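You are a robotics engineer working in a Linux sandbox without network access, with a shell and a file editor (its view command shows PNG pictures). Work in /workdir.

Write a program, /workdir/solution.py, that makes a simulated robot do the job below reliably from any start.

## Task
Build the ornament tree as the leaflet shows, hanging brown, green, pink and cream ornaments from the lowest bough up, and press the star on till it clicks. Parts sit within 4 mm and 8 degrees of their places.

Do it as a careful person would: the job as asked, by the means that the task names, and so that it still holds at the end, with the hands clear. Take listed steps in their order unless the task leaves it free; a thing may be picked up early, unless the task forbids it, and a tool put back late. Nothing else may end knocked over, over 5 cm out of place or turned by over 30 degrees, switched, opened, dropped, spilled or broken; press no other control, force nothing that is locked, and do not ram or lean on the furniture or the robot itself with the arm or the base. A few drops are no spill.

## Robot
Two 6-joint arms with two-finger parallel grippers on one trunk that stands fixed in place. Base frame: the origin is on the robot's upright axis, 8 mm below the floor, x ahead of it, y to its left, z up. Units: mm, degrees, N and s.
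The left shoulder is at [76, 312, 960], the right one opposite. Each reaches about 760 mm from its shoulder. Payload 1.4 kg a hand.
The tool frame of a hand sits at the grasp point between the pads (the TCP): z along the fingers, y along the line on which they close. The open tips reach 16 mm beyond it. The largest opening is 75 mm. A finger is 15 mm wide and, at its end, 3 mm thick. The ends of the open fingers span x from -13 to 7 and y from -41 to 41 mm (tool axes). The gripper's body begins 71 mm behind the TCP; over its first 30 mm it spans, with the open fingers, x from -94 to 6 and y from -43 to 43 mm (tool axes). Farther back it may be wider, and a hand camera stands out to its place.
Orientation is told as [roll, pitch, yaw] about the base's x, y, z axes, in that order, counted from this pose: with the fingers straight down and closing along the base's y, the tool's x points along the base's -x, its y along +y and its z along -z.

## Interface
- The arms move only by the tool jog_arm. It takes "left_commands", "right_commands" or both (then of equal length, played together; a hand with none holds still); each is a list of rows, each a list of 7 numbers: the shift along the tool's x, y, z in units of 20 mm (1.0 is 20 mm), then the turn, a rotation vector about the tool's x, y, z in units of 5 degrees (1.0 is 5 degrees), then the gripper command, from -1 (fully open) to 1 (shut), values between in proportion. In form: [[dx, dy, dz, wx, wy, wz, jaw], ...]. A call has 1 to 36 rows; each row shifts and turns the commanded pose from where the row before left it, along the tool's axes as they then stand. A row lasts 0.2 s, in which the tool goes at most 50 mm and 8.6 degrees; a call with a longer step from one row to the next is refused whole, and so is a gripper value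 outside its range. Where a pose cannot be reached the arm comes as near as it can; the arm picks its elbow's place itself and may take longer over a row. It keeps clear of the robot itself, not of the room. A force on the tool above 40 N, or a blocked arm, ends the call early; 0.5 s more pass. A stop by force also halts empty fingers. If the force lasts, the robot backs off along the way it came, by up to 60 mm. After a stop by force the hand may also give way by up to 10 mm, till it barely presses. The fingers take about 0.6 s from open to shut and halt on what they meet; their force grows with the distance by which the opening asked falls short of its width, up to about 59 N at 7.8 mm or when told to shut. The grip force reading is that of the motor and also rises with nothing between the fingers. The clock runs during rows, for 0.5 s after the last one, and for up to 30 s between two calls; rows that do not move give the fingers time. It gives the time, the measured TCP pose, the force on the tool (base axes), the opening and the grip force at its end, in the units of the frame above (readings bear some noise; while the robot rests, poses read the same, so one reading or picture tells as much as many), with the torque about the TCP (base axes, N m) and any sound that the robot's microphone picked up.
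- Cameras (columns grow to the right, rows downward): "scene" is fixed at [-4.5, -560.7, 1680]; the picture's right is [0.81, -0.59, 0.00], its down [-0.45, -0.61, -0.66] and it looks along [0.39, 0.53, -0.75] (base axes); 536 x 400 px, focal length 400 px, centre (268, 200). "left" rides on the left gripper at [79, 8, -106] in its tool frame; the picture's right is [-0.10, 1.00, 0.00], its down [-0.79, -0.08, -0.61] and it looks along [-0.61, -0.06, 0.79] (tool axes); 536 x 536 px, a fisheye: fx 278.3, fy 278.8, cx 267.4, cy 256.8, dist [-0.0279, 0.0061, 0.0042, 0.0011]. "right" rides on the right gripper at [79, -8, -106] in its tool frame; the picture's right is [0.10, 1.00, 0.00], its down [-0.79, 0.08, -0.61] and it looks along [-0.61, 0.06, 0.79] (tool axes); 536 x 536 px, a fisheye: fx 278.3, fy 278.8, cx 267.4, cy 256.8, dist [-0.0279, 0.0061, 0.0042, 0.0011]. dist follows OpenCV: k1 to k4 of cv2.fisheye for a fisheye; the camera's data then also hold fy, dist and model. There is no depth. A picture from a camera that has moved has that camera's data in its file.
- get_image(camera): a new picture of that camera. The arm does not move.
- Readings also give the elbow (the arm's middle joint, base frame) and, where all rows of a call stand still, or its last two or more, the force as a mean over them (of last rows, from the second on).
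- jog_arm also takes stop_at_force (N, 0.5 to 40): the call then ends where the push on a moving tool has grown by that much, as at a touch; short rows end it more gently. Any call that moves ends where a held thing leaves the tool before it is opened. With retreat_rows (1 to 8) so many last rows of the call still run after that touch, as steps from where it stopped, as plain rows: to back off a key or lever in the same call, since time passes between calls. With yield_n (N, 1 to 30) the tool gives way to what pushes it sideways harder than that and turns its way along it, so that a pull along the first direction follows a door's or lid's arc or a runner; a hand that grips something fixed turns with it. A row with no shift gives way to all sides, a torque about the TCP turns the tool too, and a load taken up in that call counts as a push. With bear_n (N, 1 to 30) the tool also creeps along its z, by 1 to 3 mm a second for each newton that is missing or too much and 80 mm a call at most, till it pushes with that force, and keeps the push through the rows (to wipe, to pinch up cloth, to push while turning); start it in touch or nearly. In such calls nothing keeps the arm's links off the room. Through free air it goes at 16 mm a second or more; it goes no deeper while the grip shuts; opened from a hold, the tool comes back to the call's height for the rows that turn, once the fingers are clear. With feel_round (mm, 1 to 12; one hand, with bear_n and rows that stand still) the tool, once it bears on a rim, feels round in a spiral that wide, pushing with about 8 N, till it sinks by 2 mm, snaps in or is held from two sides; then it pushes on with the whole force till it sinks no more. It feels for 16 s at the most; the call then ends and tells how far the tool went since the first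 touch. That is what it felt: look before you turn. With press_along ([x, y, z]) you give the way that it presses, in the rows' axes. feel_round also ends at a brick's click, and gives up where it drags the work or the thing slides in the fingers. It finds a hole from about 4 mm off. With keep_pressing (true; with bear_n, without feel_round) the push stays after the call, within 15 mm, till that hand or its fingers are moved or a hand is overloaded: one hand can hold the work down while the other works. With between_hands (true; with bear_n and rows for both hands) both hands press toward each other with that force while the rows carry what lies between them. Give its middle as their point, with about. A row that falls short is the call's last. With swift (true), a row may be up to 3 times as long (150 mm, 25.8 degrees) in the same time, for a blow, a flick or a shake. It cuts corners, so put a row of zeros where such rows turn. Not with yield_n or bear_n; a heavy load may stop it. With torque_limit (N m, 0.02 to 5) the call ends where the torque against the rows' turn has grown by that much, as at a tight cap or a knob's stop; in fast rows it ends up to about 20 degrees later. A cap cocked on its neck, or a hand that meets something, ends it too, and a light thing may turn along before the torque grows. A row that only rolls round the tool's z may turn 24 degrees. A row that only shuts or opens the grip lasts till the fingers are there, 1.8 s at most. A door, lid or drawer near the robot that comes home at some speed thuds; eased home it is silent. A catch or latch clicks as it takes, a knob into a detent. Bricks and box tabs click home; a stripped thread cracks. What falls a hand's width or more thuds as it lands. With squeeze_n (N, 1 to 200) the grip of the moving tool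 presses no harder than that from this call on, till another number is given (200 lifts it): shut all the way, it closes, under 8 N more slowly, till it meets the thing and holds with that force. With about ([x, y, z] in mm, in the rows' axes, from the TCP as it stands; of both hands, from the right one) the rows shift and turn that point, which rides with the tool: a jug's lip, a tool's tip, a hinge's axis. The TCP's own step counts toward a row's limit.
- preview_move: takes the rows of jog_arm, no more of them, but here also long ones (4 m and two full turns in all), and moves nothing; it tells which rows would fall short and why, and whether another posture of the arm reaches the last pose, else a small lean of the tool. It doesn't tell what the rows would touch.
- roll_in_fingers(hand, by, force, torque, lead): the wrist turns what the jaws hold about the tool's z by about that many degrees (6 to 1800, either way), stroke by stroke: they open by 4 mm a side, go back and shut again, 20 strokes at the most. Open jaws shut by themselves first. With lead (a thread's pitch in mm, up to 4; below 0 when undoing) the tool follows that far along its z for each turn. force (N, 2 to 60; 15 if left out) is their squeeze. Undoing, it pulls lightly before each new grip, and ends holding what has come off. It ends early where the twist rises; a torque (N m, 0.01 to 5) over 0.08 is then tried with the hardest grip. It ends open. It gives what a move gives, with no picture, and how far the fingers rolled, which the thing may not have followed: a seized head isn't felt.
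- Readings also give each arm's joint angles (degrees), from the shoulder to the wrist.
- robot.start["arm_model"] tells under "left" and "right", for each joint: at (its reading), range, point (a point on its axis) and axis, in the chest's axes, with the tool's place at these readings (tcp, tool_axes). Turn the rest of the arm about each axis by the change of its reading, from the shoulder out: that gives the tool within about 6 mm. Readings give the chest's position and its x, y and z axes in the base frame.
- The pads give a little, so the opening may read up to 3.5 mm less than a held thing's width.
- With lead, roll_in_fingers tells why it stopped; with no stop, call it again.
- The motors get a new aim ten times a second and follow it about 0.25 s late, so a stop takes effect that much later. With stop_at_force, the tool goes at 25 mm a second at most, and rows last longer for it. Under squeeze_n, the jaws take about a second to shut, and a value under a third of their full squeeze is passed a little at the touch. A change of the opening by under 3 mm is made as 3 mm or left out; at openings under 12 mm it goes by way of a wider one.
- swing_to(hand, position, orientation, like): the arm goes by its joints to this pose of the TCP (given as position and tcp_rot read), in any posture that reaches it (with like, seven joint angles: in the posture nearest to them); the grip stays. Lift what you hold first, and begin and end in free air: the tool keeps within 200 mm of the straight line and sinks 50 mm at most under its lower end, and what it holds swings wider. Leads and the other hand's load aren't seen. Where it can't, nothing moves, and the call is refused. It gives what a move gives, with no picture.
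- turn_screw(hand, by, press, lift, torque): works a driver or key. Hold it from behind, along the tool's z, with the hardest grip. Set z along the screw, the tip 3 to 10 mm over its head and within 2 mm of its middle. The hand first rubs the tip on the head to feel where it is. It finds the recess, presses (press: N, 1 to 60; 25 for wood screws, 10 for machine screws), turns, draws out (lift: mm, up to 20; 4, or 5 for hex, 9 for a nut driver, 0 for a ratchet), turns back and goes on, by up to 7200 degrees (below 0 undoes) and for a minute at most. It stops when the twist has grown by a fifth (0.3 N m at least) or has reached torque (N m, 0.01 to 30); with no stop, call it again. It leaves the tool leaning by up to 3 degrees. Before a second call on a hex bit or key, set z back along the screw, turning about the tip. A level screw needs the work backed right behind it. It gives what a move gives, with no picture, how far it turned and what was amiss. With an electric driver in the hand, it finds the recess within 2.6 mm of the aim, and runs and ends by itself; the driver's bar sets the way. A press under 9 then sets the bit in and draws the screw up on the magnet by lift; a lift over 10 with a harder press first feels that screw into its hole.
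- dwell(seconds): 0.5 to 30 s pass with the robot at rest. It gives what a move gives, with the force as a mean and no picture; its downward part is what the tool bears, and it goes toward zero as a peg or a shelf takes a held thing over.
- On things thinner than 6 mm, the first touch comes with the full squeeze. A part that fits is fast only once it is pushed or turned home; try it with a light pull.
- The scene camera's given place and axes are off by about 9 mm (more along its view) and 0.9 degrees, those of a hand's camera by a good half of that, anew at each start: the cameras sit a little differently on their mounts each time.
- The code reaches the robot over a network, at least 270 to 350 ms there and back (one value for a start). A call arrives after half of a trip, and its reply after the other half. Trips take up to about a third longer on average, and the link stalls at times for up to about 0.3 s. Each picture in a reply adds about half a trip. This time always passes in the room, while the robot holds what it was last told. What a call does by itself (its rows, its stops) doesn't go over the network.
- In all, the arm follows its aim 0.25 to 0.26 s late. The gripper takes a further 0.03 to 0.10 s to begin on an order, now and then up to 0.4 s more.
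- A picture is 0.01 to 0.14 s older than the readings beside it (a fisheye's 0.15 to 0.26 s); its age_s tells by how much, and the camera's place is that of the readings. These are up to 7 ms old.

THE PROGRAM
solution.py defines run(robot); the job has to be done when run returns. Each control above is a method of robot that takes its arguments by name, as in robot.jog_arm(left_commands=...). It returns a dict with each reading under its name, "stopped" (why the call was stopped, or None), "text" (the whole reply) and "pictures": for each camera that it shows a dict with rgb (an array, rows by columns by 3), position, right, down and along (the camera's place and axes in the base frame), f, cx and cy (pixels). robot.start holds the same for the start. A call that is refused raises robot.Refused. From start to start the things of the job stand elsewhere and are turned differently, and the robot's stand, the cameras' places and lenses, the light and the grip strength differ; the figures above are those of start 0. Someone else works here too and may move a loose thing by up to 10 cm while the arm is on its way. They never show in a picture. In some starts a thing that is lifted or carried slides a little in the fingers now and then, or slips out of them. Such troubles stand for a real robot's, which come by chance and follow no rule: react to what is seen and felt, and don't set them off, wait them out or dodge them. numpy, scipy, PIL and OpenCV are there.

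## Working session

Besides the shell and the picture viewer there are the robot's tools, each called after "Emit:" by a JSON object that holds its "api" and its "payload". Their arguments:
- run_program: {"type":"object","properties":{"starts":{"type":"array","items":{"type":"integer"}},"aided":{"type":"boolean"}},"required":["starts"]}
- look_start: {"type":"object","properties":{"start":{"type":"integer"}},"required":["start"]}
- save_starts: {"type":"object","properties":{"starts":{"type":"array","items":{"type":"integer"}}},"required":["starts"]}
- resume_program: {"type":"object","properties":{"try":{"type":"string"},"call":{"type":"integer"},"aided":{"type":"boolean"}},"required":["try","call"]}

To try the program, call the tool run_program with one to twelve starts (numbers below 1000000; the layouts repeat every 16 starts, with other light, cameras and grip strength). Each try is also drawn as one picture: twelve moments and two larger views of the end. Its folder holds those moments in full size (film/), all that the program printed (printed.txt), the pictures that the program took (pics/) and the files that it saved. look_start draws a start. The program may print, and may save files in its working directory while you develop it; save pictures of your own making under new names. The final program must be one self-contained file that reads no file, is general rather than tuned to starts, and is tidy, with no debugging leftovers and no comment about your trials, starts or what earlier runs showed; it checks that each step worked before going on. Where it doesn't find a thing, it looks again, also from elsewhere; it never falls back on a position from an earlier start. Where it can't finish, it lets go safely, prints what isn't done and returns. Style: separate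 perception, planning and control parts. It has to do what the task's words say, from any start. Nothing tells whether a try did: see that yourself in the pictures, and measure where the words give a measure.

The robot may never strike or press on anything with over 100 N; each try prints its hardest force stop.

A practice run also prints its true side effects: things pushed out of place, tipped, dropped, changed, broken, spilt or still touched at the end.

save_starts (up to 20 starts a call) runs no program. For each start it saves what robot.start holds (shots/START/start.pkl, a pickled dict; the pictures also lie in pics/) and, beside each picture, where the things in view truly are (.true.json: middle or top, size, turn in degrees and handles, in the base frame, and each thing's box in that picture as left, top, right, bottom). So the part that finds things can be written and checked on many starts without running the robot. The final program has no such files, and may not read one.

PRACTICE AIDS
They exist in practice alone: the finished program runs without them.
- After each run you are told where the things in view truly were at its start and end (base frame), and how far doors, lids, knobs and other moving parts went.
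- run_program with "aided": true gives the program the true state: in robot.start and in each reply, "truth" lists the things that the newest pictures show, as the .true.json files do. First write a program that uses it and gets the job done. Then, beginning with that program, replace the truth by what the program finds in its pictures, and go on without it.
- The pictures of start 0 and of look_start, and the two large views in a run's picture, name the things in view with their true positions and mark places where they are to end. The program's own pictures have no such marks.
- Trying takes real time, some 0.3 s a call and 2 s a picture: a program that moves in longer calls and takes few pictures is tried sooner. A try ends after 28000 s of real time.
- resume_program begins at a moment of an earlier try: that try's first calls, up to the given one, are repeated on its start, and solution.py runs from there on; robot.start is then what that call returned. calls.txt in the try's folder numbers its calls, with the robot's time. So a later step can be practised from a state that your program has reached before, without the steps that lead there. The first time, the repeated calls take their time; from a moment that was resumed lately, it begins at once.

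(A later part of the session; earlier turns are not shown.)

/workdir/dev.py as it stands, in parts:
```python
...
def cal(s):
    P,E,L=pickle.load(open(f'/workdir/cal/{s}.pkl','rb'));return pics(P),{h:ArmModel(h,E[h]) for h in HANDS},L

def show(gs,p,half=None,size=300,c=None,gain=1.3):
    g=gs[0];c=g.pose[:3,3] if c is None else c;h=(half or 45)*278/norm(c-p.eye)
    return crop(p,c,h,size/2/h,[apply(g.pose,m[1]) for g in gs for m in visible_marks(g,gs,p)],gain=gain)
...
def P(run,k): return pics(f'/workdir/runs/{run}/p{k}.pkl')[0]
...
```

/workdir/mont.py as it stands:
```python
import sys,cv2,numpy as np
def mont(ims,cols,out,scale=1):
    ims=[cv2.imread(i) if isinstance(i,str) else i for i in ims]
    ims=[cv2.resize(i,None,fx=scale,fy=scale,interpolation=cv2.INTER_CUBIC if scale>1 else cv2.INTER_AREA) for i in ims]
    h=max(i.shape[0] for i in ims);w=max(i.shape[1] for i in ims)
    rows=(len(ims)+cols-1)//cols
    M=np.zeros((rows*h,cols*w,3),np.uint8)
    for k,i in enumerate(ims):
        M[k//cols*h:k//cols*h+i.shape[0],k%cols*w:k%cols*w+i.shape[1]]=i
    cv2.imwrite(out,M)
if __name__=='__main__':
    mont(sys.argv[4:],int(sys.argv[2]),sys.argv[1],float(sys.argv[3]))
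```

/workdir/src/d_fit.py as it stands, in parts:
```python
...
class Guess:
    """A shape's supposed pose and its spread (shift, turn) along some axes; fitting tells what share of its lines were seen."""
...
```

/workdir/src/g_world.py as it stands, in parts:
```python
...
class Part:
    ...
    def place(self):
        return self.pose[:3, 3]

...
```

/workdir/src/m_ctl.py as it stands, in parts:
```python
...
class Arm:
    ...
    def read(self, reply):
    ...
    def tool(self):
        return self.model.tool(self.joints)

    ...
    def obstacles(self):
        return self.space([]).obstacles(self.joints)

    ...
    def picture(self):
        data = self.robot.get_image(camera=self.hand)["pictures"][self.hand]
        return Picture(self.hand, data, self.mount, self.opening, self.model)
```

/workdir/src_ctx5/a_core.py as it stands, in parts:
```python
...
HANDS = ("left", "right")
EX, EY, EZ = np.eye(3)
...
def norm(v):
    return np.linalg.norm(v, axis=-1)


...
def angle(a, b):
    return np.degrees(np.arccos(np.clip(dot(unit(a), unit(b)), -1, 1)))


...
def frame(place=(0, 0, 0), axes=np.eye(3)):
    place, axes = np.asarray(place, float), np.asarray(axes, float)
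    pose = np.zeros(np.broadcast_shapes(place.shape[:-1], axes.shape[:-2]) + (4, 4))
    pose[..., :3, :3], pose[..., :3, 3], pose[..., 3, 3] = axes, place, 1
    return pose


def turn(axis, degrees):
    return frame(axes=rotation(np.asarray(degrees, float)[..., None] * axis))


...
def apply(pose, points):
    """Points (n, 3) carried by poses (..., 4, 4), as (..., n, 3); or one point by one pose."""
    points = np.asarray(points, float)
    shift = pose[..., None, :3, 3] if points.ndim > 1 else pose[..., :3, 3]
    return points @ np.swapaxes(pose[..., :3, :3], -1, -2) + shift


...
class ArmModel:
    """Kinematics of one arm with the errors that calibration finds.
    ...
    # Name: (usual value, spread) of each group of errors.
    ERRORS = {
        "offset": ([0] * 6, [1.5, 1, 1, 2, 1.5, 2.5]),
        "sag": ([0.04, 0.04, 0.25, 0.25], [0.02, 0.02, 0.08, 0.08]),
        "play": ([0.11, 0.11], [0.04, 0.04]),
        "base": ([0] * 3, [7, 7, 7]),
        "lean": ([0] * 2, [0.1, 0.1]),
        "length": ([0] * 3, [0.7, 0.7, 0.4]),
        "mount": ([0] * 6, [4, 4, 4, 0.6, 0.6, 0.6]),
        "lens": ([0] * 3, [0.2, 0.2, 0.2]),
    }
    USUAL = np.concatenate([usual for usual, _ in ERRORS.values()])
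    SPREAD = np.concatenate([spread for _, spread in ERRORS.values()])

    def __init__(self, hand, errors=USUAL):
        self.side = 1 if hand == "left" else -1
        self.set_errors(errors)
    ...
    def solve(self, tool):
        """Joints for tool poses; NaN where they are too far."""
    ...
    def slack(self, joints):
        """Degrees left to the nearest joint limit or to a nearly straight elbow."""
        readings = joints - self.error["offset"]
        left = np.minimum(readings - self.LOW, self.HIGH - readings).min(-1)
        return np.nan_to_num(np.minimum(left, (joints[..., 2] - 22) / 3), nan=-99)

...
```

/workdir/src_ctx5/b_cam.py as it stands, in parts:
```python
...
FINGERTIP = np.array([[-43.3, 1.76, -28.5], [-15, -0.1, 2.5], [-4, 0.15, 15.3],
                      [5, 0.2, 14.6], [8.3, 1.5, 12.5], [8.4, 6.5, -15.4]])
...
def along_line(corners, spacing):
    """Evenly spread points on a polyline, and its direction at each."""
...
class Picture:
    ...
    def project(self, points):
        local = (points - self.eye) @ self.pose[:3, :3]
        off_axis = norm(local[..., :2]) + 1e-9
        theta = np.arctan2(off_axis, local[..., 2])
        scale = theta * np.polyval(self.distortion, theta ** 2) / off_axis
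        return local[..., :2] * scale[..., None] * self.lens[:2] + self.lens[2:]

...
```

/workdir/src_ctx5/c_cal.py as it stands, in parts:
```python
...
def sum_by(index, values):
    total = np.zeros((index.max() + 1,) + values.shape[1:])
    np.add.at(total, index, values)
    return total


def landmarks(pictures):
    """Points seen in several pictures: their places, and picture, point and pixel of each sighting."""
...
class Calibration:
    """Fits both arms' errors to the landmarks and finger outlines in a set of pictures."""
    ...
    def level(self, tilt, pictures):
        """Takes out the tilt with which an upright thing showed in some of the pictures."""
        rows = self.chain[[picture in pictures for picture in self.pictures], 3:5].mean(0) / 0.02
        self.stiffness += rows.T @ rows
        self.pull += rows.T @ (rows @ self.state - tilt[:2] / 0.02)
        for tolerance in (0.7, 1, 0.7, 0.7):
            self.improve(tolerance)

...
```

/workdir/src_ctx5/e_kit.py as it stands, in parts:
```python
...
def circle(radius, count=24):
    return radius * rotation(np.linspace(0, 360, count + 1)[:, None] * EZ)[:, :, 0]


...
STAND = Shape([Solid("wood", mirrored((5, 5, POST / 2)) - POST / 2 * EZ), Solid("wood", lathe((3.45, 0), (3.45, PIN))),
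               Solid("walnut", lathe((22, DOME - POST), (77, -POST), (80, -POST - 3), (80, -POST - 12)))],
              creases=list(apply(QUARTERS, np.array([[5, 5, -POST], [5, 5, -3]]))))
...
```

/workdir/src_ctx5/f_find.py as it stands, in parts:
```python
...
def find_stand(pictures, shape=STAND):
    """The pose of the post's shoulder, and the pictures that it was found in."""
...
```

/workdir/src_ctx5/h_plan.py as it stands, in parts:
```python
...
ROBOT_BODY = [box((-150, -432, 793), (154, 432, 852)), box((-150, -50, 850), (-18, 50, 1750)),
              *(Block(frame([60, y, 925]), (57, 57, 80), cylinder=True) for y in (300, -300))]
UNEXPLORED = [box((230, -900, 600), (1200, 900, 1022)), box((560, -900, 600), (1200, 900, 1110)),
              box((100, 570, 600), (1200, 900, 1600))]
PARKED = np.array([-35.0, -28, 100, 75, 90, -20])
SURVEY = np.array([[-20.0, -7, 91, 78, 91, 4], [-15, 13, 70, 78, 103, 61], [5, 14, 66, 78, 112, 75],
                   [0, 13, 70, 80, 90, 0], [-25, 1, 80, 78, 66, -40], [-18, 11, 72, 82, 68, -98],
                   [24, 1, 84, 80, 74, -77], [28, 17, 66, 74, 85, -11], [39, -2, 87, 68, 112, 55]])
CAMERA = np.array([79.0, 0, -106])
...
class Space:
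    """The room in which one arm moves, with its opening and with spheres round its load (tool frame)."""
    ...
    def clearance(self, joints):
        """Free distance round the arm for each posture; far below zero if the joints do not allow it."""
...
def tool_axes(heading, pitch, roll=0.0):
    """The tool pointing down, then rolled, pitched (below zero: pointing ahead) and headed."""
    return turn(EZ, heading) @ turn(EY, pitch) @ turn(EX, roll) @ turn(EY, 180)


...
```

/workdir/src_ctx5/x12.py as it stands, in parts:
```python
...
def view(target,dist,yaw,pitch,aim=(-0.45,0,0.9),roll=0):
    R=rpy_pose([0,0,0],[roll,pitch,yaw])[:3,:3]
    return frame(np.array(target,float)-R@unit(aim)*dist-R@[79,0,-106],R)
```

View /workdir/v/d.png

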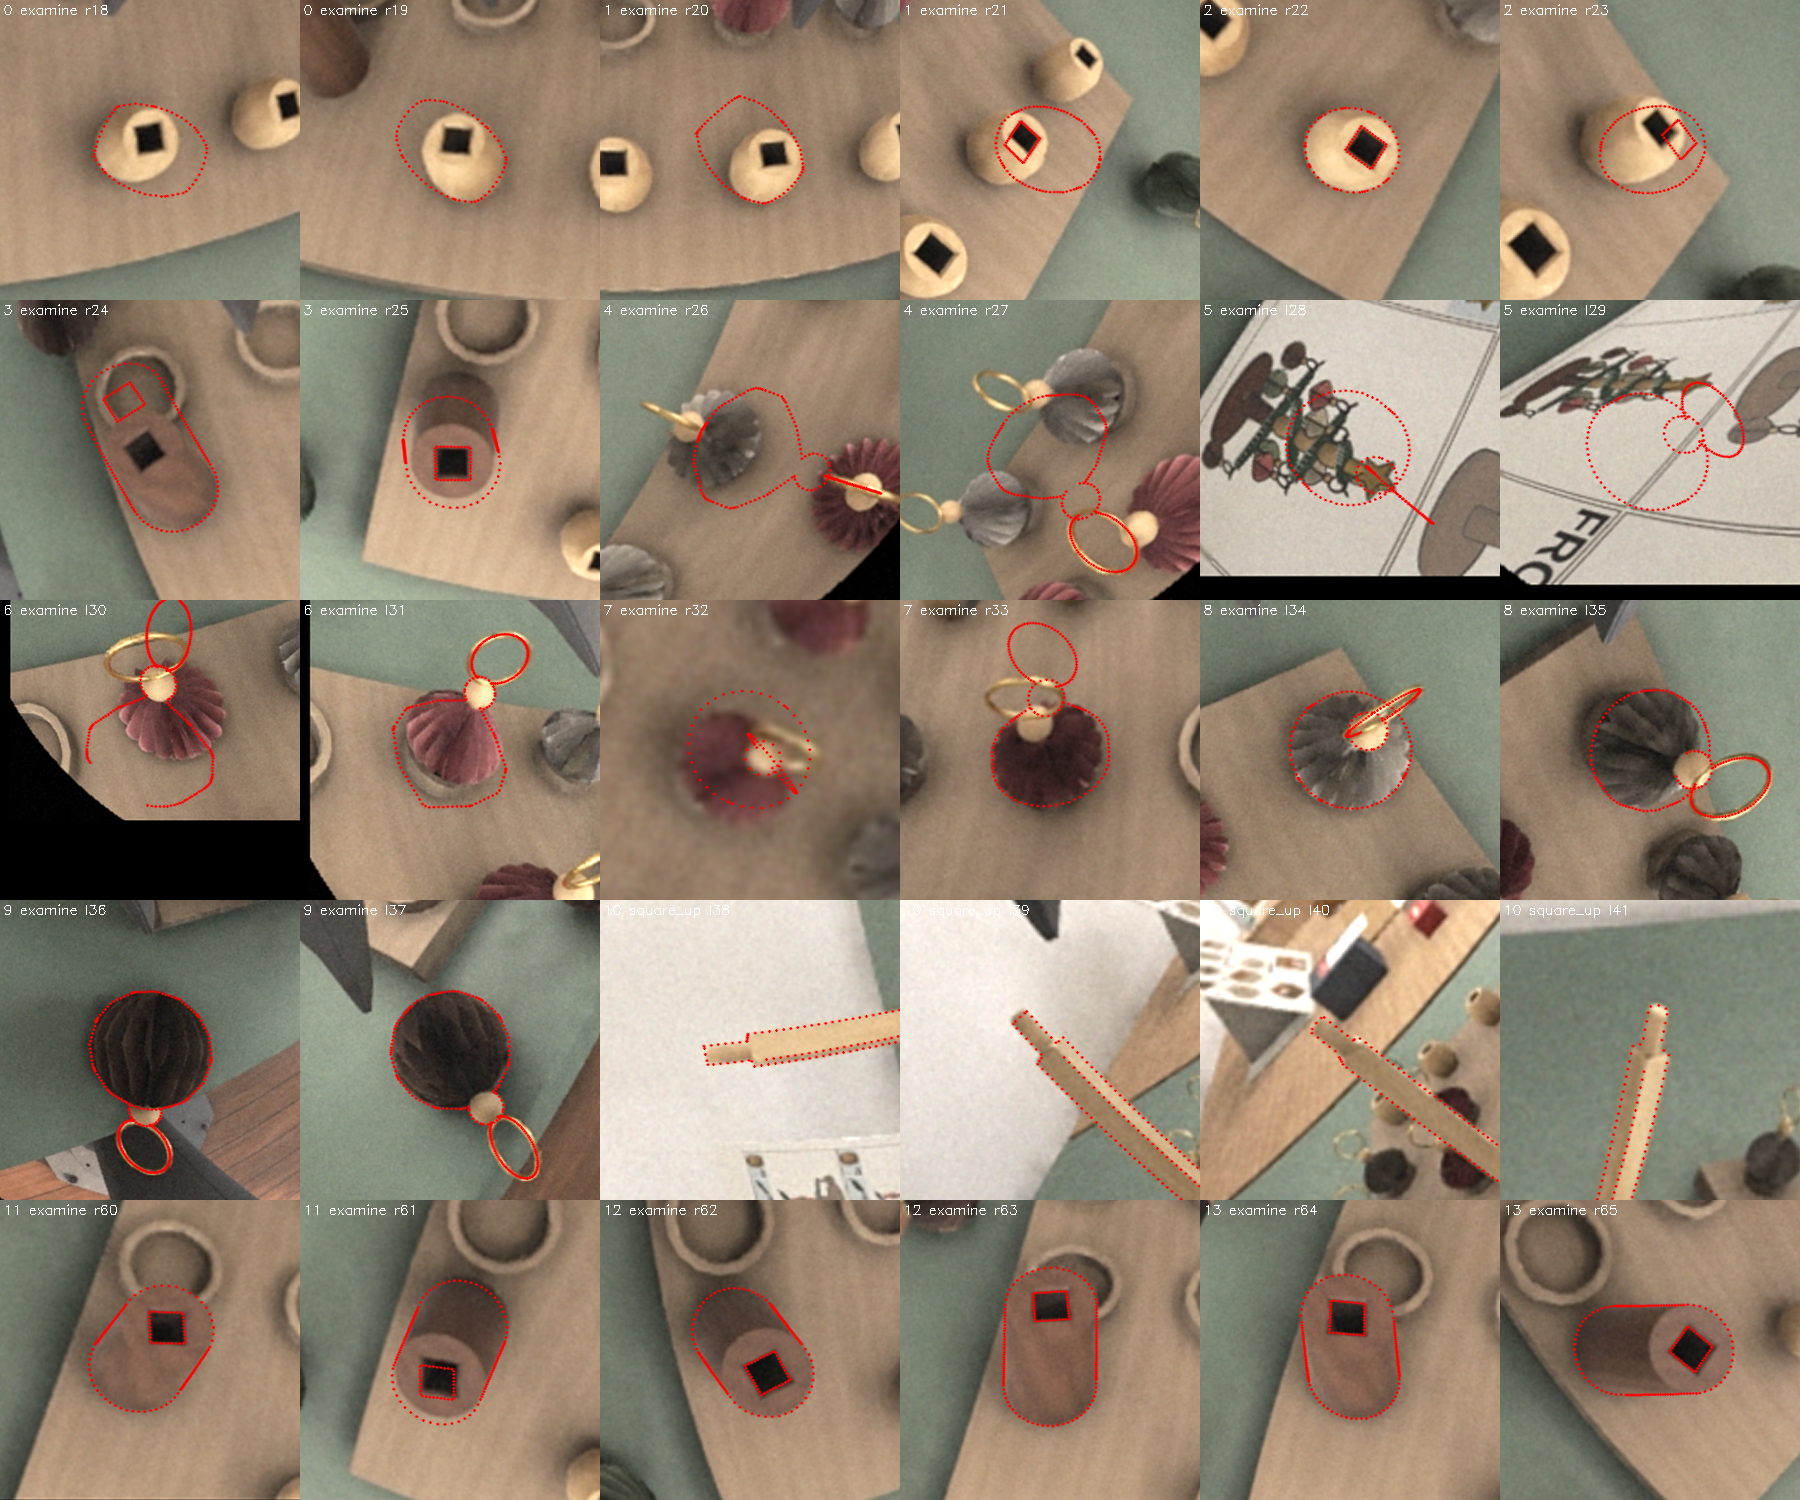

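```bash
cd /workdir && cat src/c_cal.py; sed -n 1,60p src/f_find.py; grep -A1 "shot 10" runs/017_start16/log.txt
```

```text
def keypoints(picture):
    grey = cv2.cvtColor(picture.rgb, cv2.COLOR_RGB2GRAY)
    mask = cv2.erode(picture.free, np.ones((35, 35), np.uint8))
    found, descriptors = cv2.SIFT_create(900, contrastThreshold=0.02).detectAndCompute(grey, mask)
    small = [k for k, point in enumerate(found) if point.size < 14]
    if not small:
        return np.zeros((0, 2)), np.zeros((0, 128))
    descriptors = descriptors[small]
    return np.array([found[k].pt for k in small]) - 0.25, np.sqrt(descriptors / descriptors.sum(1, keepdims=True))


def match_keypoints(first, second, rays_first, rays_second):
    """Index pairs of mutually best descriptors that fit one rigid motion."""
    if min(len(first), len(second)) < 14:
        return np.zeros((0, 2), int)
    distance = np.sqrt(np.maximum(2 - 2 * first @ second.T, 0))
    best, nearest = distance.argmin(1), np.partition(distance, 1, axis=1)
    clear = (nearest[:, 0] < 0.78 * nearest[:, 1]) & (distance.argmin(0)[best] == np.arange(len(best)))
    pairs = np.column_stack([np.flatnonzero(clear), best[clear]])
    if len(pairs) < 14:
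        return pairs[:0]
    a, b = rays_first[pairs[:, 0]], rays_second[pairs[:, 1]]
    _, fits = cv2.findEssentialMat(a[:, :2] / a[:, 2:], b[:, :2] / b[:, 2:], np.eye(3), cv2.RANSAC, 0.999, 0.004)
    return pairs[fits.ravel() > 0] if fits is not None and np.count_nonzero(fits) >= 12 else pairs[:0]


def sum_by(index, values):
    total = np.zeros((index.max() + 1,) + values.shape[1:])
    np.add.at(total, index, values)
    return total


def landmarks(pictures):
    """Points seen in several pictures: their places, and picture, point and pixel of each sighting."""
    pixels, descriptors = zip(*map(keypoints, pictures))
    rays = [picture.rays(uv) for picture, uv in zip(pictures, pixels)]
    local = [ray @ picture.pose[:3, :3] for picture, ray in zip(pictures, rays)]
    first = np.cumsum([0] + [len(uv) for uv in pixels])
    pairs = np.concatenate([match_keypoints(descriptors[i], descriptors[j], local[i], local[j]) + first[[i, j]]
                            for i, j in itertools.combinations(range(len(pictures)), 2)])
    _, point = connected_components(sparse.coo_matrix((np.ones(len(pairs)), pairs.T), (first[-1],) * 2), False)
    view = np.repeat(np.arange(len(pictures)), np.diff(first))
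    rays, eyes = np.concatenate(rays), np.array([picture.eye for picture in pictures])[view]
    weight = np.ones(len(view))
    for _ in range(6):
        across = (np.eye(3) - rays[:, :, None] * rays[:, None]) * weight[:, None, None]
        normal = sum_by(point, across) + 1e-9 * np.eye(3)
        places = np.linalg.solve(normal, sum_by(point, across @ eyes[..., None]))[..., 0]
        miss = angle(places[point] - eyes, rays)
        weight = 1 / (1 + (miss / 2) ** 2)
    firm = np.linalg.eigvalsh(normal)[:, 0] > 0.002 * sum_by(point, weight)
    keep = (miss < 8) & (firm & (sum_by(point, 1.0 * (miss < 4)) >= 3))[point]
    kept, point = np.unique(point[keep], return_inverse=True)
    return places[kept], view[keep], point, np.concatenate(pixels)[keep]


def model_slopes(picture, errors):
    """How a picture's pose (6), lens (3) and mount (6) change with each error of its arm."""
    states = []
    for changed in np.vstack([errors, errors + 0.01 * np.eye(len(errors))]):
        model = ArmModel(picture.hand, changed)
        pose = model.tool(model.joints(picture.readings)) @ nudged(picture.mount, model.error["mount"])
        states.append((pose, np.r_[model.error["lens"], model.error["mount"]]))
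    poses, rest = map(np.array, zip(*states))
    return np.column_stack([twist_between(poses[0], poses[1:]), rest[1:] - rest[0]]).T / 0.01


def pixel_slopes(picture, points):
    """Pixels of points, and their slopes by the point's place and by the camera's pose and lens."""
    pixels = picture.project(points)
    by_place = np.stack([picture.project(points + 0.01 * axis) - pixels for axis in np.eye(3)], -1) / 0.01
    by_turn = by_place @ skew(np.radians(points - picture.eye))
    by_lens = np.stack([(pixels - picture.lens[2:]) / picture.lens[:2], 0 * pixels + [1, 0], 0 * pixels + [0, 1]], -1)
    return pixels, by_place, np.concatenate([-by_place, by_turn, by_lens], -1)


def finger_misses(pictures, reach):
    """How far the open fingertips' edges are drawn off the seen ones, and the slopes by mount and lens."""
    grey = cv2.GaussianBlur(np.float32(np.mean([picture.rgb.mean(2) for picture in pictures], 0)), (0, 0), 0.7)
    picture, offsets = pictures[0], np.arange(-reach, reach, 0.1)
    rows, misses = [], []
    for sign in (1, -1):
        edge = apply(picture.tool, (FINGERTIP + picture.opening / 2 * EY) * [1, sign, 1])
        points, tangents = along_line(edge, 3)
        pixels, _, slopes = pixel_slopes(picture, points)
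        outward = unit(picture.project(points + 0.1 * tangents) - pixels)[:, ::-1] * [sign, -sign]
        inside, outside = (sample(grey, pixels[:, None] + outward[:, None] * (offsets[:, None] + d)) for d in (-0.7, 0.7))
        miss = -offsets[(outside - inside).argmax(1)]
        weight = 1.2 / np.sqrt(1 + (6 * miss / reach) ** 2)
        slopes = (outward[:, None] @ slopes)[:, 0] * weight[:, None]
        axes = picture.tool[:3, :3]
        rows.append(np.column_stack([slopes[:, :3] @ axes, slopes[:, 3:6] @ axes, slopes[:, 6:]]))
        misses.append(miss * weight)
    return np.concatenate(rows), np.concatenate(misses)


def block_rows(values, columns, width):
    shape = (values.shape[0] * values.shape[1], width * values.shape[2])
    return sparse.bsr_matrix((values, columns, np.arange(len(values) + 1)), shape).tocsr()


class Calibration:
    """Fits both arms' errors to the landmarks and finger outlines in a set of pictures."""

    SIZE = len(ArmModel.USUAL)

    def __init__(self, pictures, models):
        self.pictures, self.models = pictures, models
        self.places, self.view, self.point, self.seen = landmarks(pictures)
        if len(self.places) < 30:
            raise Setback("too few landmarks to calibrate by")
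        count, size = len(pictures), self.SIZE
        # Besides its arm's errors, each picture has a small shift and turn and some play in the first joint.
        spread = np.r_[ArmModel.SPREAD, ArmModel.SPREAD, np.tile([0.4] * 3 + [0.04] * 3 + [0.11], count)]
        self.state = np.r_[models["left"].errors, models["right"].errors, np.zeros(7 * count)]
        self.stiffness = np.diag(spread ** -2.0)
        self.pull = self.stiffness @ np.r_[ArmModel.USUAL, ArmModel.USUAL, np.zeros(7 * count)]
        self.chain = np.zeros((count, 9, len(spread)))
        for k, picture in enumerate(pictures):
            slopes, first = model_slopes(picture, models[picture.hand].errors), HANDS.index(picture.hand) * size
            self.chain[k, :, first:first + size] = slopes[:9]
            self.chain[k, :6, 2 * size + 7 * k:2 * size + 7 * k + 7] = np.column_stack([np.eye(6), slopes[:6, 0]])
        for tolerance in (12, 8, 6, 4, 3, 2, 1.5, 1, 1, 0.7, 0.7):
            self.improve(tolerance)
        if np.median(self.miss) > 1:
            raise Setback("the pictures do not agree with one another")

    def level(self, tilt, pictures):
        """Takes out the tilt with which an upright thing showed in some of the pictures."""
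        rows = self.chain[[picture in pictures for picture in self.pictures], 3:5].mean(0) / 0.02
        self.stiffness += rows.T @ rows
        self.pull += rows.T @ (rows @ self.state - tilt[:2] / 0.02)
        for tolerance in (0.7, 1, 0.7, 0.7):
            self.improve(tolerance)

    def improve(self, tolerance):
        parts = [pixel_slopes(picture, self.places[self.point[self.view == k]]) for k, picture in enumerate(self.pictures)]
        pixels, by_place, by_camera = map(np.concatenate, zip(*parts))
        self.miss = norm(pixels - self.seen)
        weight = (2 / np.sqrt(1 + (self.miss / tolerance) ** 2))[:, None, None]
        by_place, residual, count = by_place * weight, ((pixels - self.seen) * weight[:, 0]).ravel(), len(self.places)
        cameras = block_rows(by_camera * weight, self.view, len(self.pictures))
        points = block_rows(by_place, self.point, count)
        spread = np.linalg.inv(sum_by(self.point, np.swapaxes(by_place, 1, 2) @ by_place) + 1e-4 * np.eye(3))
        freedom, coupling = block_rows(spread, np.arange(count), count), cameras.T @ points
        flat = self.chain.reshape(-1, len(self.state))
        normal = flat.T @ ((cameras.T @ cameras - coupling @ freedom @ coupling.T) @ flat) + self.stiffness
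        slope = flat.T @ (cameras.T @ residual - coupling @ (freedom @ (points.T @ residual)))
        for k, hand in enumerate(HANDS, 1):
            rows, misses = finger_misses([p for p in self.pictures if p.hand == hand], 3 + 2 * tolerance)
            own = slice(k * self.SIZE - 9, k * self.SIZE)
            normal[own, own] += rows.T @ rows
            slope[own] += rows.T @ misses
        step = -np.linalg.solve(normal, slope + self.stiffness @ self.state - self.pull)
        self.places = self.places - (freedom @ (points.T @ residual + coupling.T @ (flat @ step))).reshape(-1, 3)
        self.state += step
        self.cloud = self.places[(sum_by(self.point, 1.0 * (self.miss < 1)) >= 3) & (np.trace(spread, 0, 1, 2) < 50)]
        for k, hand in enumerate(HANDS):
            self.models[hand].set_errors(self.state[k * self.SIZE:(k + 1) * self.SIZE])
        for picture, chain in zip(self.pictures, self.chain):
            picture.place(self.models[picture.hand])
            picture.move_to(nudged(picture.pose, chain[:6, 2 * self.SIZE:] @ self.state[2 * self.SIZE:]))


# =============================================================================
# Perception: finding the stand, the furniture and the parts
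# =============================================================================

CELL = 3.0


def plane_grid(centre, half, height):
    steps = [np.arange(-h, h + 1, CELL) + c for c, h in zip(centre, np.broadcast_to(half, 2))]
    return np.stack(np.meshgrid(*steps, [height], indexing="ij"), -1)[:, :, 0]


def votes(pictures, material, points):
    """How well the pictures agree that these points show the material; near pictures count more."""
    total, weights = 0.0, 1e-9
    for picture in pictures:
        pixels = picture.project(points)
        weight = sample(picture.free, pixels) * (300 / np.maximum(norm(points - picture.eye), 200)) ** 3
        total, weights = total + weight * sample(picture.likeness[material], pixels) / 255, weights + weight
    return total / (weights + 0.1)


def showing(pictures, points, most):
    """The nearest pictures that have most of the points in view."""
    good = [picture for picture in pictures if sample(picture.free, picture.project(points)).mean() > 0.6]
    return sorted(good, key=lambda picture: norm(picture.eye - points.mean(0)))[:most]


def peaks(score, count, apart):
    tops = np.argwhere((score == ndimage.maximum_filter(score, round(2 * apart / CELL))) & (score > 0.04))
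    return [tuple(top) for top in sorted(tops, key=lambda top: -score[tuple(top)])[:count]]


def find_stand(pictures, shape=STAND):
    """The pose of the post's shoulder, and the pictures that it was found in."""
    grid = plane_grid((450, 100), (350, 550), 750)
    disc = ndimage.gaussian_filter(votes(pictures, "walnut", grid), 35 / CELL)
    post = sum(votes(pictures, "wood", grid + height * EZ) for height in (90, 130, 170, 210)) / 4
    for top in peaks(np.sqrt(disc * ndimage.gaussian_filter(post, 1)), 3, 40):
        start = frame(grid[top] + POST * EZ)
        views = showing(pictures, apply(start, np.linspace(0, -POST, 8)[:, None] * EZ), 10)
        guesses = [Guess(shape, raised(start, z) @ turn(EZ, yaw), (10, 10, 20, 2, 2, 20))
                   for z, yaw in zip(itertools.cycle((0, -8, 8)), range(0, 180, 10 if shape.wires else 60))]
        best = best_fit(guesses, views, 14)
        if best.support > 0.4:
            return best.pose, views
    raise Setback("the stand is not to be seen")


def find_table(pictures, height):
    grid = plane_grid((600, 150), (600, 950), height)
    green = ndimage.gaussian_filter(votes(pictures, "table", grid), 1)
    labels, _ = ndimage.label(ndimage.binary_opening(green > 0.35, iterations=2))
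    large = np.bincount(labels.ravel())[labels] * (labels > 0) > 1000
    centre, size, yaw = cv2.minAreaRect(np.float32(grid[large][:, :2]))
    if size[0] > size[1]:
        size, yaw = size[::-1], yaw + 90
    return Block(frame([*centre, height - 150]) @ turn(EZ, wrap(yaw, 180)), np.array([*size, 300]) / 2)


shot 10 square_up 0.80 wood0.82 walnut0.79
   rivals [0.8 0.8 0.8 0.8] [ 5.3 -5.2 -3.3  0.2  0.6 -1.2]
```

```bash
cd /workdir && cat > t19.py <<'EOF'
exec(open('dev.py').read())
def survey_pics(run):
    A=[P(run,k) for k in range(18)]
    for p in A:
        for k in ('free','colours','likeness'): vars(p).pop(k,None)
    return A
for run in sys.argv[1:]:
    A=survey_pics(run);M={h:ArmModel(h) for h in HANDS};C=Calibration(A,M)
    def rep():
        print('n',len(C.places),len(C.miss),'med',np.median(C.miss).round(2),'per view',[int((C.miss[C.view==k]<1).sum()) for k in range(18)],[int((C.miss[C.view==k]>=1).sum()) for k in range(18)])
        for h in HANDS: print(h,((M[h].errors-ArmModel.USUAL)/ArmModel.SPREAD).round(1))
        both=(sum_by(C.point,1.*(C.view<9)*(C.miss<1))>0)&(sum_by(C.point,1.*(C.view>=9)*(C.miss<1))>0);print('both',both.sum())
    rep();st,v=find_stand(A);print(st[:3,3],st[:3,2],[p.n for p in v]);C.level(np.degrees(np.cross(EZ,st[:3,2])),v);rep();st,v=find_stand(A);print(st[:3,3],st[:3,2])
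    cv2.imwrite('v/a.png',np.vstack([np.hstack([show([Guess(STAND,st)],p,170,300,apply(st,-110*EZ)) for p in (v*3)[k:k+5]]) for k in (0,5)]))
EOF
timeout 300 python3 t19.py 017_start16
```

```text
n 363 1342 med 0.19 per view [99, 137, 152, 110, 134, 69, 9, 5, 82, 49, 61, 50, 93, 82, 7, 32, 16, 58] [9, 10, 8, 10, 4, 5, 0, 1, 8, 7, 3, 6, 5, 3, 4, 4, 0, 10]
left [-1.  -0.1 -0.9  1.6  1.7  0.8  0.2 -0.   0.3 -0.   0.   0.2  2.1  0.7  3.2  1.2 -0.8  0.5  0.1 -0.2 -2.   1.   4.3  0.2  0.1  0.2  0.3  0.2  0.2]
right [ 2.2  0.3  0.9 -2.2  0.3 -0.  -0.1  0.1 -0.   0.2 -0.   0.4 -2.  -1.  -3.2 -1.7  0.8 -0.1  0.1  0.1  0.3  0.   0.8 -0.4 -0.8  0.1  0.3 -0.1 -0.2]
both 8
[ 410.59  241.14 1015.13] [0. 0. 1.] [7, 6, 3, 8, 0, 4, 5, 16, 13, 14]
n 363 1342 med 0.19 per view [100, 136, 151, 110, 134, 69, 9, 5, 82, 49, 62, 49, 93, 81, 7, 32, 15, 58] [8, 11, 9, 10, 4, 5, 0, 1, 8, 7, 2, 7, 5, 4, 4, 4, 1, 10]
left [-1.2 -0.3 -1.   1.7  1.8  0.8  0.1 -0.   0.3 -0.1  0.   0.2  1.9  0.6  3.2  1.1 -1.9  0.5  0.  -0.2 -2.   1.   4.3  0.2  0.1  0.2  0.1  0.3  0.2]
right [ 2.3  0.3  0.8 -2.1  0.3 -0.  -0.2  0.1 -0.   0.2 -0.   0.3 -1.8 -0.7 -3.2 -1.3  0.2 -0.1  0.   0.1  0.3 -0.   0.8 -0.4 -0.8  0.1  0.2 -0.2 -0.1]
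both 8
[ 408.43  241.93 1016.75] [-0.  0.  1.]
```

```bash
cd /workdir && cat >> dev.py <<'EOF'
def survey_pics(run,n=18):
    A=[P(run,k) for k in range(n)]
    for p in A:
        for k in ('free','colours','likeness'): vars(p).pop(k,None)
    return A
EOF
cat > t20.py <<'EOF'
exec(open('dev.py').read())
A=survey_pics('017_start16');M={h:ArmModel(h) for h in HANDS};C=Calibration(A,M)
both=(sum_by(C.point,1.*(C.view<9))>0)&(sum_by(C.point,1.*(C.view>=9))>0)
ims=[p.rgb[...,::-1].copy() for p in A]
for k in np.flatnonzero(both):
    m=C.point==k;print(k,C.places[k].round(),C.view[m],C.miss[m].round(1))
    for v,u in zip(C.view[m],C.seen[m]): cv2.circle(ims[v],np.int32(u),6,(0,0,255),2);cv2.putText(ims[v],str(k),np.int32(u)+5,0,.6,(255,255,0),2)
for k in (0,9):
    p=A[k]
    for s in (1,-1):
        for u in p.project(along_line(apply(p.tool,(FINGERTIP+p.opening/2*EY)*[1,s,1]),3)[0]): cv2.circle(ims[k],np.int32(u.round()),2,(0,255,255),-1)
cv2.imwrite('v/a.png',cv2.resize(np.vstack([np.hstack(ims[k:k+6]) for k in (0,6,12)]),None,fx=.55,fy=.55,interpolation=cv2.INTER_AREA))
E=np.array([m.error['mount'][:3] for s in range(16) for m in cal(s)[1].values()]);print((E@np.array([[-.61,0,.79],[0,1,0],[.79,0,.61]]).T).std(0),(E@[-.61,0,.79]).round())
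print(np.array([np.subtract(*[m.error['base'] for m in cal(s)[1].values()]) for s in range(16)]).T.round())
EOF
timeout 300 python3 t20.py
```

```text
27 [627. 477. 809.] [ 0  1  2  3  4  5  8 17] [ 0.2  0.1  0.2  0.1  0.2  0.5  0.1 33. ]
37 [683. 454. 901.] [ 1  2  5 17] [0.  0.1 0.1 0.3]
72 [680. 456. 888.] [ 1  2 12 15 17] [ 0.7 50.7  0.1  0.7  0.4]
115 [683. 454. 901.] [ 1  2  5 17] [0.  0.1 0.1 0.3]
116 [711. 436. 947.] [ 1  2  5 17] [ 0.1  0.2  0.3 34.3]
120 [714. 466. 954.] [ 1  2  5 17] [ 0.2  0.1  0.1 33.5]
123 [696. 456. 922.] [ 1  2  5 17] [0.1 0.1 0.1 3.5]
176 [690. 452. 907.] [ 1  2  5 15 17] [0.3 0.2 0.2 1.6 1.7]
178 [685. 458. 907.] [ 1  2  5 17] [0.3 0.3 0.2 1.2]
180 [682. 451. 892.] [ 1  2 17] [0.2 0.1 0.8]
182 [679. 458. 897.] [ 1  2  5 17] [0.5 0.5 0.2 0.6]
224 [  149. -1742.   122.] [ 6  7 10 11] [0.3 0.3 0.3 0.7]
225 [  125. -1678.   119.] [ 6  7 10 11] [0.2 0.2 0.3 0.7]
226 [  189. -1499.   142.] [ 6  7 11] [0.1 0.1 0.1]
227 [ 500. -523.  749.] [ 7 10 11 12 17] [19.4  0.3  0.6  0.6  0.6]
[6.   2.63 2.75] [ -1. -14.  -7.  -6.   3.   2. -13.  10.  -1.   6.  -8.   3.  -5.   5.  -8.   8.   6.  -1.  -0.   5.   1.  -7.   1.  -8.  -2.   5.  -7.  -4.  -3.   3.   7.  -2.]
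[[ 13. -11.  -3.  -2.   5.   2.  -8.  -2.  -4.   5.  -9.  -3.  -8.  -2.   5.   6.]
 [  1.   5.  -6.  -1.  -4.   0.   9.  -1.  -4.   5.  -9.   8.   2.   1.  -5.   0.]
 [ -9.  -0.  -2.   4.  -1.   2.  -1.  -2.  -3.  -1.  -5.   3.  -4.  -4.  -0.  -1.]]
```

View /workdir/v/a.png

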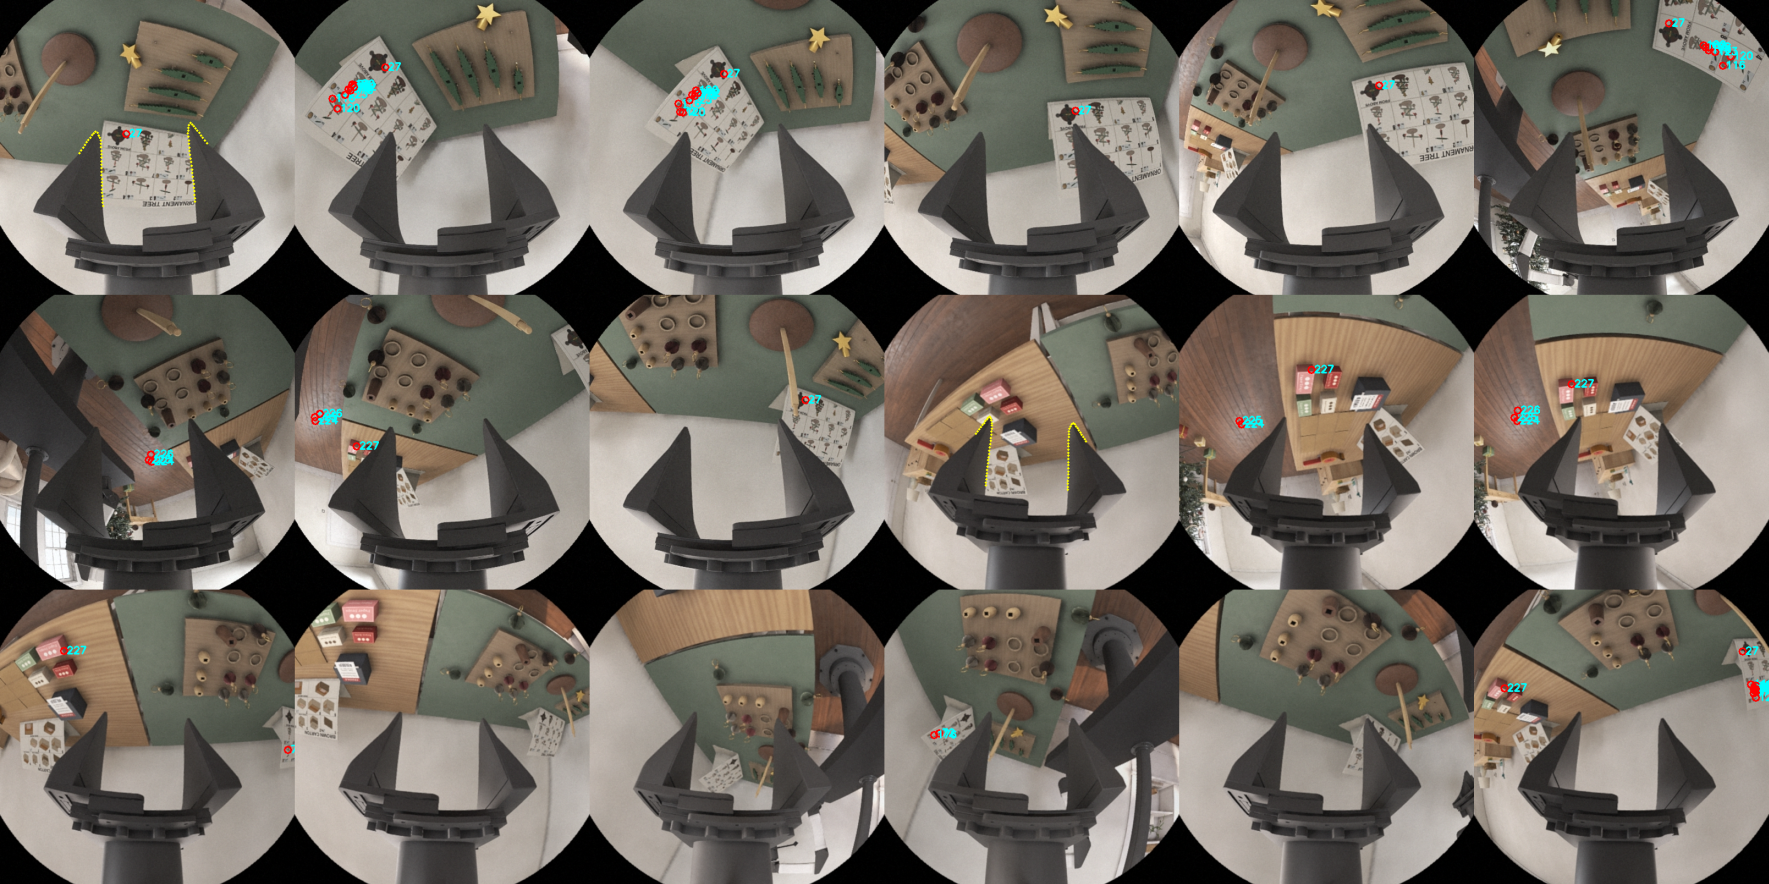

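```bash
cd /workdir && cat > t21.py <<'EOF'
exec(open('dev.py').read())
m=ArmModel('left');S=Space(m,ROBOT_BODY+UNEXPLORED+Space(ArmModel('right'),[]).obstacles(PARKED))
print(m.tool(SURVEY)[:,:3,3].round().tolist())
for x,y,z,h,p in ((340,0,1085,0,-30),(330,30,1085,40,-40),(330,-30,1085,-40,-40),(400,30,1085,30,-55),(400,-30,1085,-30,-55),(470,0,1120,0,-75),(450,0,1160,0,-95)):
    q=m.solve(frame([x,y,z])@tool_axes(h,p));print(q.round(),m.slack(q).round(),S.clearance(q[None]).round(),apply(m.tool(q),CAMERA).round())
EOF
timeout 300 python3 t21.py
```

```text
[[302.0, 388.0, 1065.0], [422.0, 397.0, 1068.0], [456.0, 288.0, 1087.0], [403.0, 300.0, 1064.0], [359.0, 393.0, 1088.0], [424.0, 395.0, 1074.0], [348.0, 167.0, 1065.0], [399.0, 113.0, 1064.0], [340.0, 110.0, 1078.0]]
[ 52.  26.  48.  86. 113.  48.] 2.0 [45.] [ 219.    0. 1137.]
[ 56.  39.  29. 117. 130.  98.] -29.0 [-99.] [ 231.  -53. 1115.]
[53. 10. 75. 55. 98. 10.] 18.0 [45.] [ 231.   53. 1115.]
[ 53.  34.  44.  93. 144.  78.] -5.0 [-99.] [ 286.  -36. 1081.]
[ 48.   8.  86.  32. 105.  11.] 21.0 [36.] [ 286.   36. 1081.]
[ 49.  13.  88.  12. 137.  17.] 22.0 [20.] [ 347.    0. 1071.]
[ 54.   7. 107. -32. 143.  -7.] 28.0 [16.] [ 351.   -0. 1072.]
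```

```bash
cd /workdir && cat > t21.py <<'EOF'
exec(open('dev.py').read())
m=ArmModel('left');S=Space(m,ROBOT_BODY+UNEXPLORED+Space(ArmModel('right'),[]).obstacles(PARKED))
for x,y,z,h,p,sp in ((330,0,1075,0,-38,0),(350,40,1080,25,-62,0),(350,60,1080,30,-70,0),(300,60,1080,25,-65,0),(380,60,1080,22,-62,-40),(380,60,1080,22,-62,40),(450,0,1125,0,-72,0),(430,0,1170,0,-85,0)):
  for s in (1,-1)[:1+(y!=0)]:
    q=m.solve(frame([x,s*y,z])@tool_axes(s*h,p)@turn(EZ,s*sp));print(q.round(),m.slack(q).round(),S.clearance(q[None]).round(),apply(m.tool(q),CAMERA).round())
EOF
timeout 300 python3 t21.py
```

```text
[ 56.  17.  67.  73. 121.  49.] 15.0 [37.] [ 202.    0. 1110.]
[ 61.  19.  71.  82. 152.  81.] 6.0 [17.] [ 232.  -15. 1060.]
[ 59.   0. 100.  22. 119.  17.] 26.0 [14.] [ 232.   15. 1060.]
[ 62.  20.  74.  91. 160.  95.] -3.0 [-99.] [ 240.   -3. 1042.]
[ 60.  -1. 109.   5. 118.  11.] 29.0 [-8.] [ 240.    3. 1042.]
[ 68.  13.  80.  93. 155.  97.] -5.0 [-99.] [ 183.    5. 1053.]
[ 68.  -2. 104.  20. 129.  22.] 27.0 [41.] [ 183.   -5. 1053.]
[ 54.   5.  91.  60. 149. 103.] 15.0 [24.] [ 286.  -33. 1076.]
[ 61.  12.  90.  23. 124. -19.] 23.0 [24.] [ 286.   33. 1076.]
[ 56.  19.  74.  66. 150.  26.] 17.0 [24.] [ 248.   61. 1076.]
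[ 54.   4.  99.  19. 118.  56.] 26.0 [24.] [ 248.  -61. 1076.]
[ 51.  11.  85.  21. 137.  21.] 21.0 [32.] [ 325.    0. 1083.]
[ 55.   4.  96.  -1. 145.   7.] 25.0 [45.] [ 318.    0. 1101.]
```

```bash
cd /workdir && cat > t22.py <<'EOF'
exec(open('dev.py').read())
A=survey_pics('017_start16')
for p in A: p.place(ArmModel(p.hand))
for thr,gam in ((0.02,1),(0.01,1),(0.01,.6),(0.005,.6)):
    def keypoints(picture):
        grey = np.uint8(255*(cv2.cvtColor(picture.rgb, cv2.COLOR_RGB2GRAY)/255)**gam)
        mask = cv2.erode(picture.free, np.ones((35, 35), np.uint8))
        found, descriptors = cv2.SIFT_create(1500, contrastThreshold=thr).detectAndCompute(grey, mask)
        small = [k for k, point in enumerate(found) if point.size < 14]
        descriptors = descriptors[small];N.append(len(small))
        return np.array([found[k].pt for k in small]) - 0.25, np.sqrt(descriptors / descriptors.sum(1, keepdims=True))
    N=[];pl,v,pt,seen=landmarks(A);both=(sum_by(pt,1.*(v<9))>0)&(sum_by(pt,1.*(v>=9))>0)
    print(thr,gam,N,np.bincount(v),both.sum())
EOF
timeout 300 python3 t22.py
```

```text
0.02 1 [579, 759, 753, 718, 919, 647, 661, 630, 558, 582, 740, 594, 710, 868, 491, 589, 492, 639] [120 166 185 139 180  84  33  37 104  72 104  92 118 102  17  40  26  85] 64
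0.01 1 [671, 825, 840, 733, 919, 647, 661, 739, 687, 774, 800, 791, 984, 986, 783, 761, 756, 870] [126 173 192 144 186  85  33  38 108  78 108  98 126 115  20  43  27  88] 67
0.01 0.6 [588, 748, 725, 667, 884, 611, 594, 610, 601, 627, 681, 624, 813, 876, 601, 681, 648, 688] [114 169 180 144 177  72  30  35  98  63  79  74 120  98  20  46  28  64] 41
0.005 0.6 [588, 748, 725, 667, 884, 611, 594, 610, 601, 627, 681, 624, 813, 876, 601, 681, 648, 688] [119 166 177 145 179  75  30  32  89  67  85  80 124 101  18  44  30  69] 36
```

```bash
cd /workdir && sed -i 's/cv2.SIFT_create(900, contrastThreshold=0.02)/cv2.SIFT_create(2500, contrastThreshold=0.012)/' src/c_cal.py && sed -i 's/"mount": (\[0\] \* 6, \[4, 4, 4,/"mount": ([0] * 6, [5, 3, 6,/' src/a_core.py && cat > t23.py <<'EOF'
exec(open('dev.py').read())
for run in sys.argv[1:]:
    A=survey_pics(run) if '_' in run else cal(int(run))[0];M={h:ArmModel(h) for h in HANDS};t0=time.time()
    for p in A: p.place(M[p.hand])
    C=Calibration(A,M);st,v=find_stand(A);C.level(np.degrees(np.cross(EZ,st[:3,2])),v);st,v=find_stand(A)
    both=(sum_by(C.point,1.*(C.view<len(A)/2)*(C.miss<1))>0)&(sum_by(C.point,1.*(C.view>=len(A)/2)*(C.miss<1))>0)
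    print(run[-7:],len(C.places),'both',both.sum(),'near',(both&(norm(C.places-[300,0,1100])<700)).sum(),'dbase',(M['left'].error['base']-M['right'].error['base']).round(),st[:3,3].round(),round(time.time()-t0),flush=True)
EOF
(timeout 560 python3 t23.py 017_start16 017_start17 017_start18 017_start19 017_start22 017_start44 0 1 2 3 4 >o1 2>&1 & timeout 560 python3 t23.py 5 6 7 8 9 10 11 12 13 14 15 >o2 2>&1; wait; cat o1 o2)
```

```text
start16 504 both 55 near 12 dbase [16.  2. -6.] [402. 229. 987.] 16
start17 515 both 223 near 220 dbase [-3.  6.  3.] [565. -38. 987.] 13
start18 710 both 123 near 107 dbase [-13.  -7.   0.] [462. 286. 982.] 14
start19 458 both 180 near 151 dbase [-2.  2.  6.] [444.  10. 976.] 14
start22 687 both 257 near 255 dbase [-17.  11.  -1.] [330. 206. 985.] 12
start44 501 both 122 near 83 dbase [-7.  3. -3.] [567. 130. 985.] 13
0 437 both 38 near 27 dbase [12. -3. -5.] [400. 229. 988.] 14
1 571 both 277 near 271 dbase [-10.   4.  -1.] [564. -33. 971.] 12
2 646 both 114 near 100 dbase [-5. -6. -1.] [463. 281. 968.] 14
3 447 both 168 near 145 dbase [-2.  1.  2.] [445.  12. 983.] 12
4 611 both 56 near 19 dbase [ 8.  4. -4.] [372. 354. 979.] 13
5 546 both 96 near 81 dbase [ 1. -3.  4.] [400. 198. 987.] 15
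6 697 both 230 near 223 dbase [-10.   8.  -1.] [333. 203. 972.] 12
7 661 both 140 near 116 dbase [-1. -2. -2.] [521. 142. 985.] 13
8 532 both 123 near 120 dbase [-4. -6. -3.] [339. 217. 983.] 14
9 567 both 141 near 141 dbase [ 5.  5. -3.] [458.  34. 985.] 13
10 508 both 107 near 84 dbase [-10.  -8.  -4.] [464. 196. 970.] 13
11 636 both 284 near 276 dbase [-4.  8.  2.] [409.  62. 987.] 12
12 471 both 75 near 51 dbase [-8. -1. -1.] [565. 126. 972.] 12
13 413 both 140 near 114 dbase [-2. -1. -4.] [396. 167. 989.] 12
14 616 both 130 near 115 dbase [ 5. -3. -0.] [369. 200. 976.] 12
15 592 both 140 near 119 dbase [ 6.  0. -2.] [465. 170. 982.] 14
```

```bash
cd /workdir && cat > t21.py <<'EOF'
exec(open('dev.py').read())
m=ArmModel('left');S=Space(m,ROBOT_BODY+UNEXPLORED+Space(ArmModel('right'),[]).obstacles(PARKED));rng=np.random.default_rng(0)
Q=rng.uniform([20,-20,40,30,60,-110],[70,40,120,82,140,110],(600000,6)).round();T=m.tool(Q);E=apply(T,CAMERA);D=T[:,:3,:3]@[-.61,0,.79]
for eye,d in (((220,0,1130),(.75,0,-.66)),((380,0,1170),(0,-.5,-.86)),((380,0,1170),(0,.5,-.86)),((330,0,1140),(.8,0,-.6))):
    c=norm(E-eye)/10+angle(D,d)/6;k=np.argsort(c)[:3000];k=k[(S.clearance(Q[k])>28)&(m.slack(Q[k])>6)][0];print(Q[k],E[k].round(),D[k],T[k,:3,3].round())
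print(apply(m.tool(SURVEY),CAMERA).round().tolist(),(m.tool(SURVEY)[:,:3,:3]@[-.61,0,.79]).round(1).tolist())
EOF
timeout 300 python3 t21.py
```

```text
[ 49.  16.  64.  74. 109.  51.] [ 220.    8. 1136.] [ 0.93  0.01 -0.36] [ 342.    9. 1085.]
[ 61.  21.  69.  62. 114. -91.] [ 373.   18. 1198.] [ 0.01 -0.5  -0.86] [ 376.  -48. 1083.]
[24. 27. 54. 81. 78. 98.] [ 392.    8. 1196.] [ 0.35  0.31 -0.88] [ 438.   47. 1078.]
[35. 26. 55. 65. 87. 58.] [ 315.  -10. 1152.] [ 0.87 -0.03 -0.5 ] [ 429.  -14. 1084.]
[[204.0, 344.0, 1141.0], [383.0, 292.0, 1139.0], [402.0, 182.0, 1144.0], [297.0, 300.0, 1142.0], [246.0, 439.0, 1137.0], [382.0, 500.0, 1143.0], [355.0, 276.0, 1138.0], [311.0, 187.0, 1129.0], [220.0, 79.0, 1123.0]] [[0.8, 0.3, -0.6], [0.3, 0.8, -0.5], [0.4, 0.8, -0.4], [0.8, 0.0, -0.6], [0.9, -0.3, -0.4], [0.3, -0.8, -0.5], [-0.1, -0.8, -0.5], [0.7, -0.6, -0.5], [0.9, 0.2, -0.3]]
```

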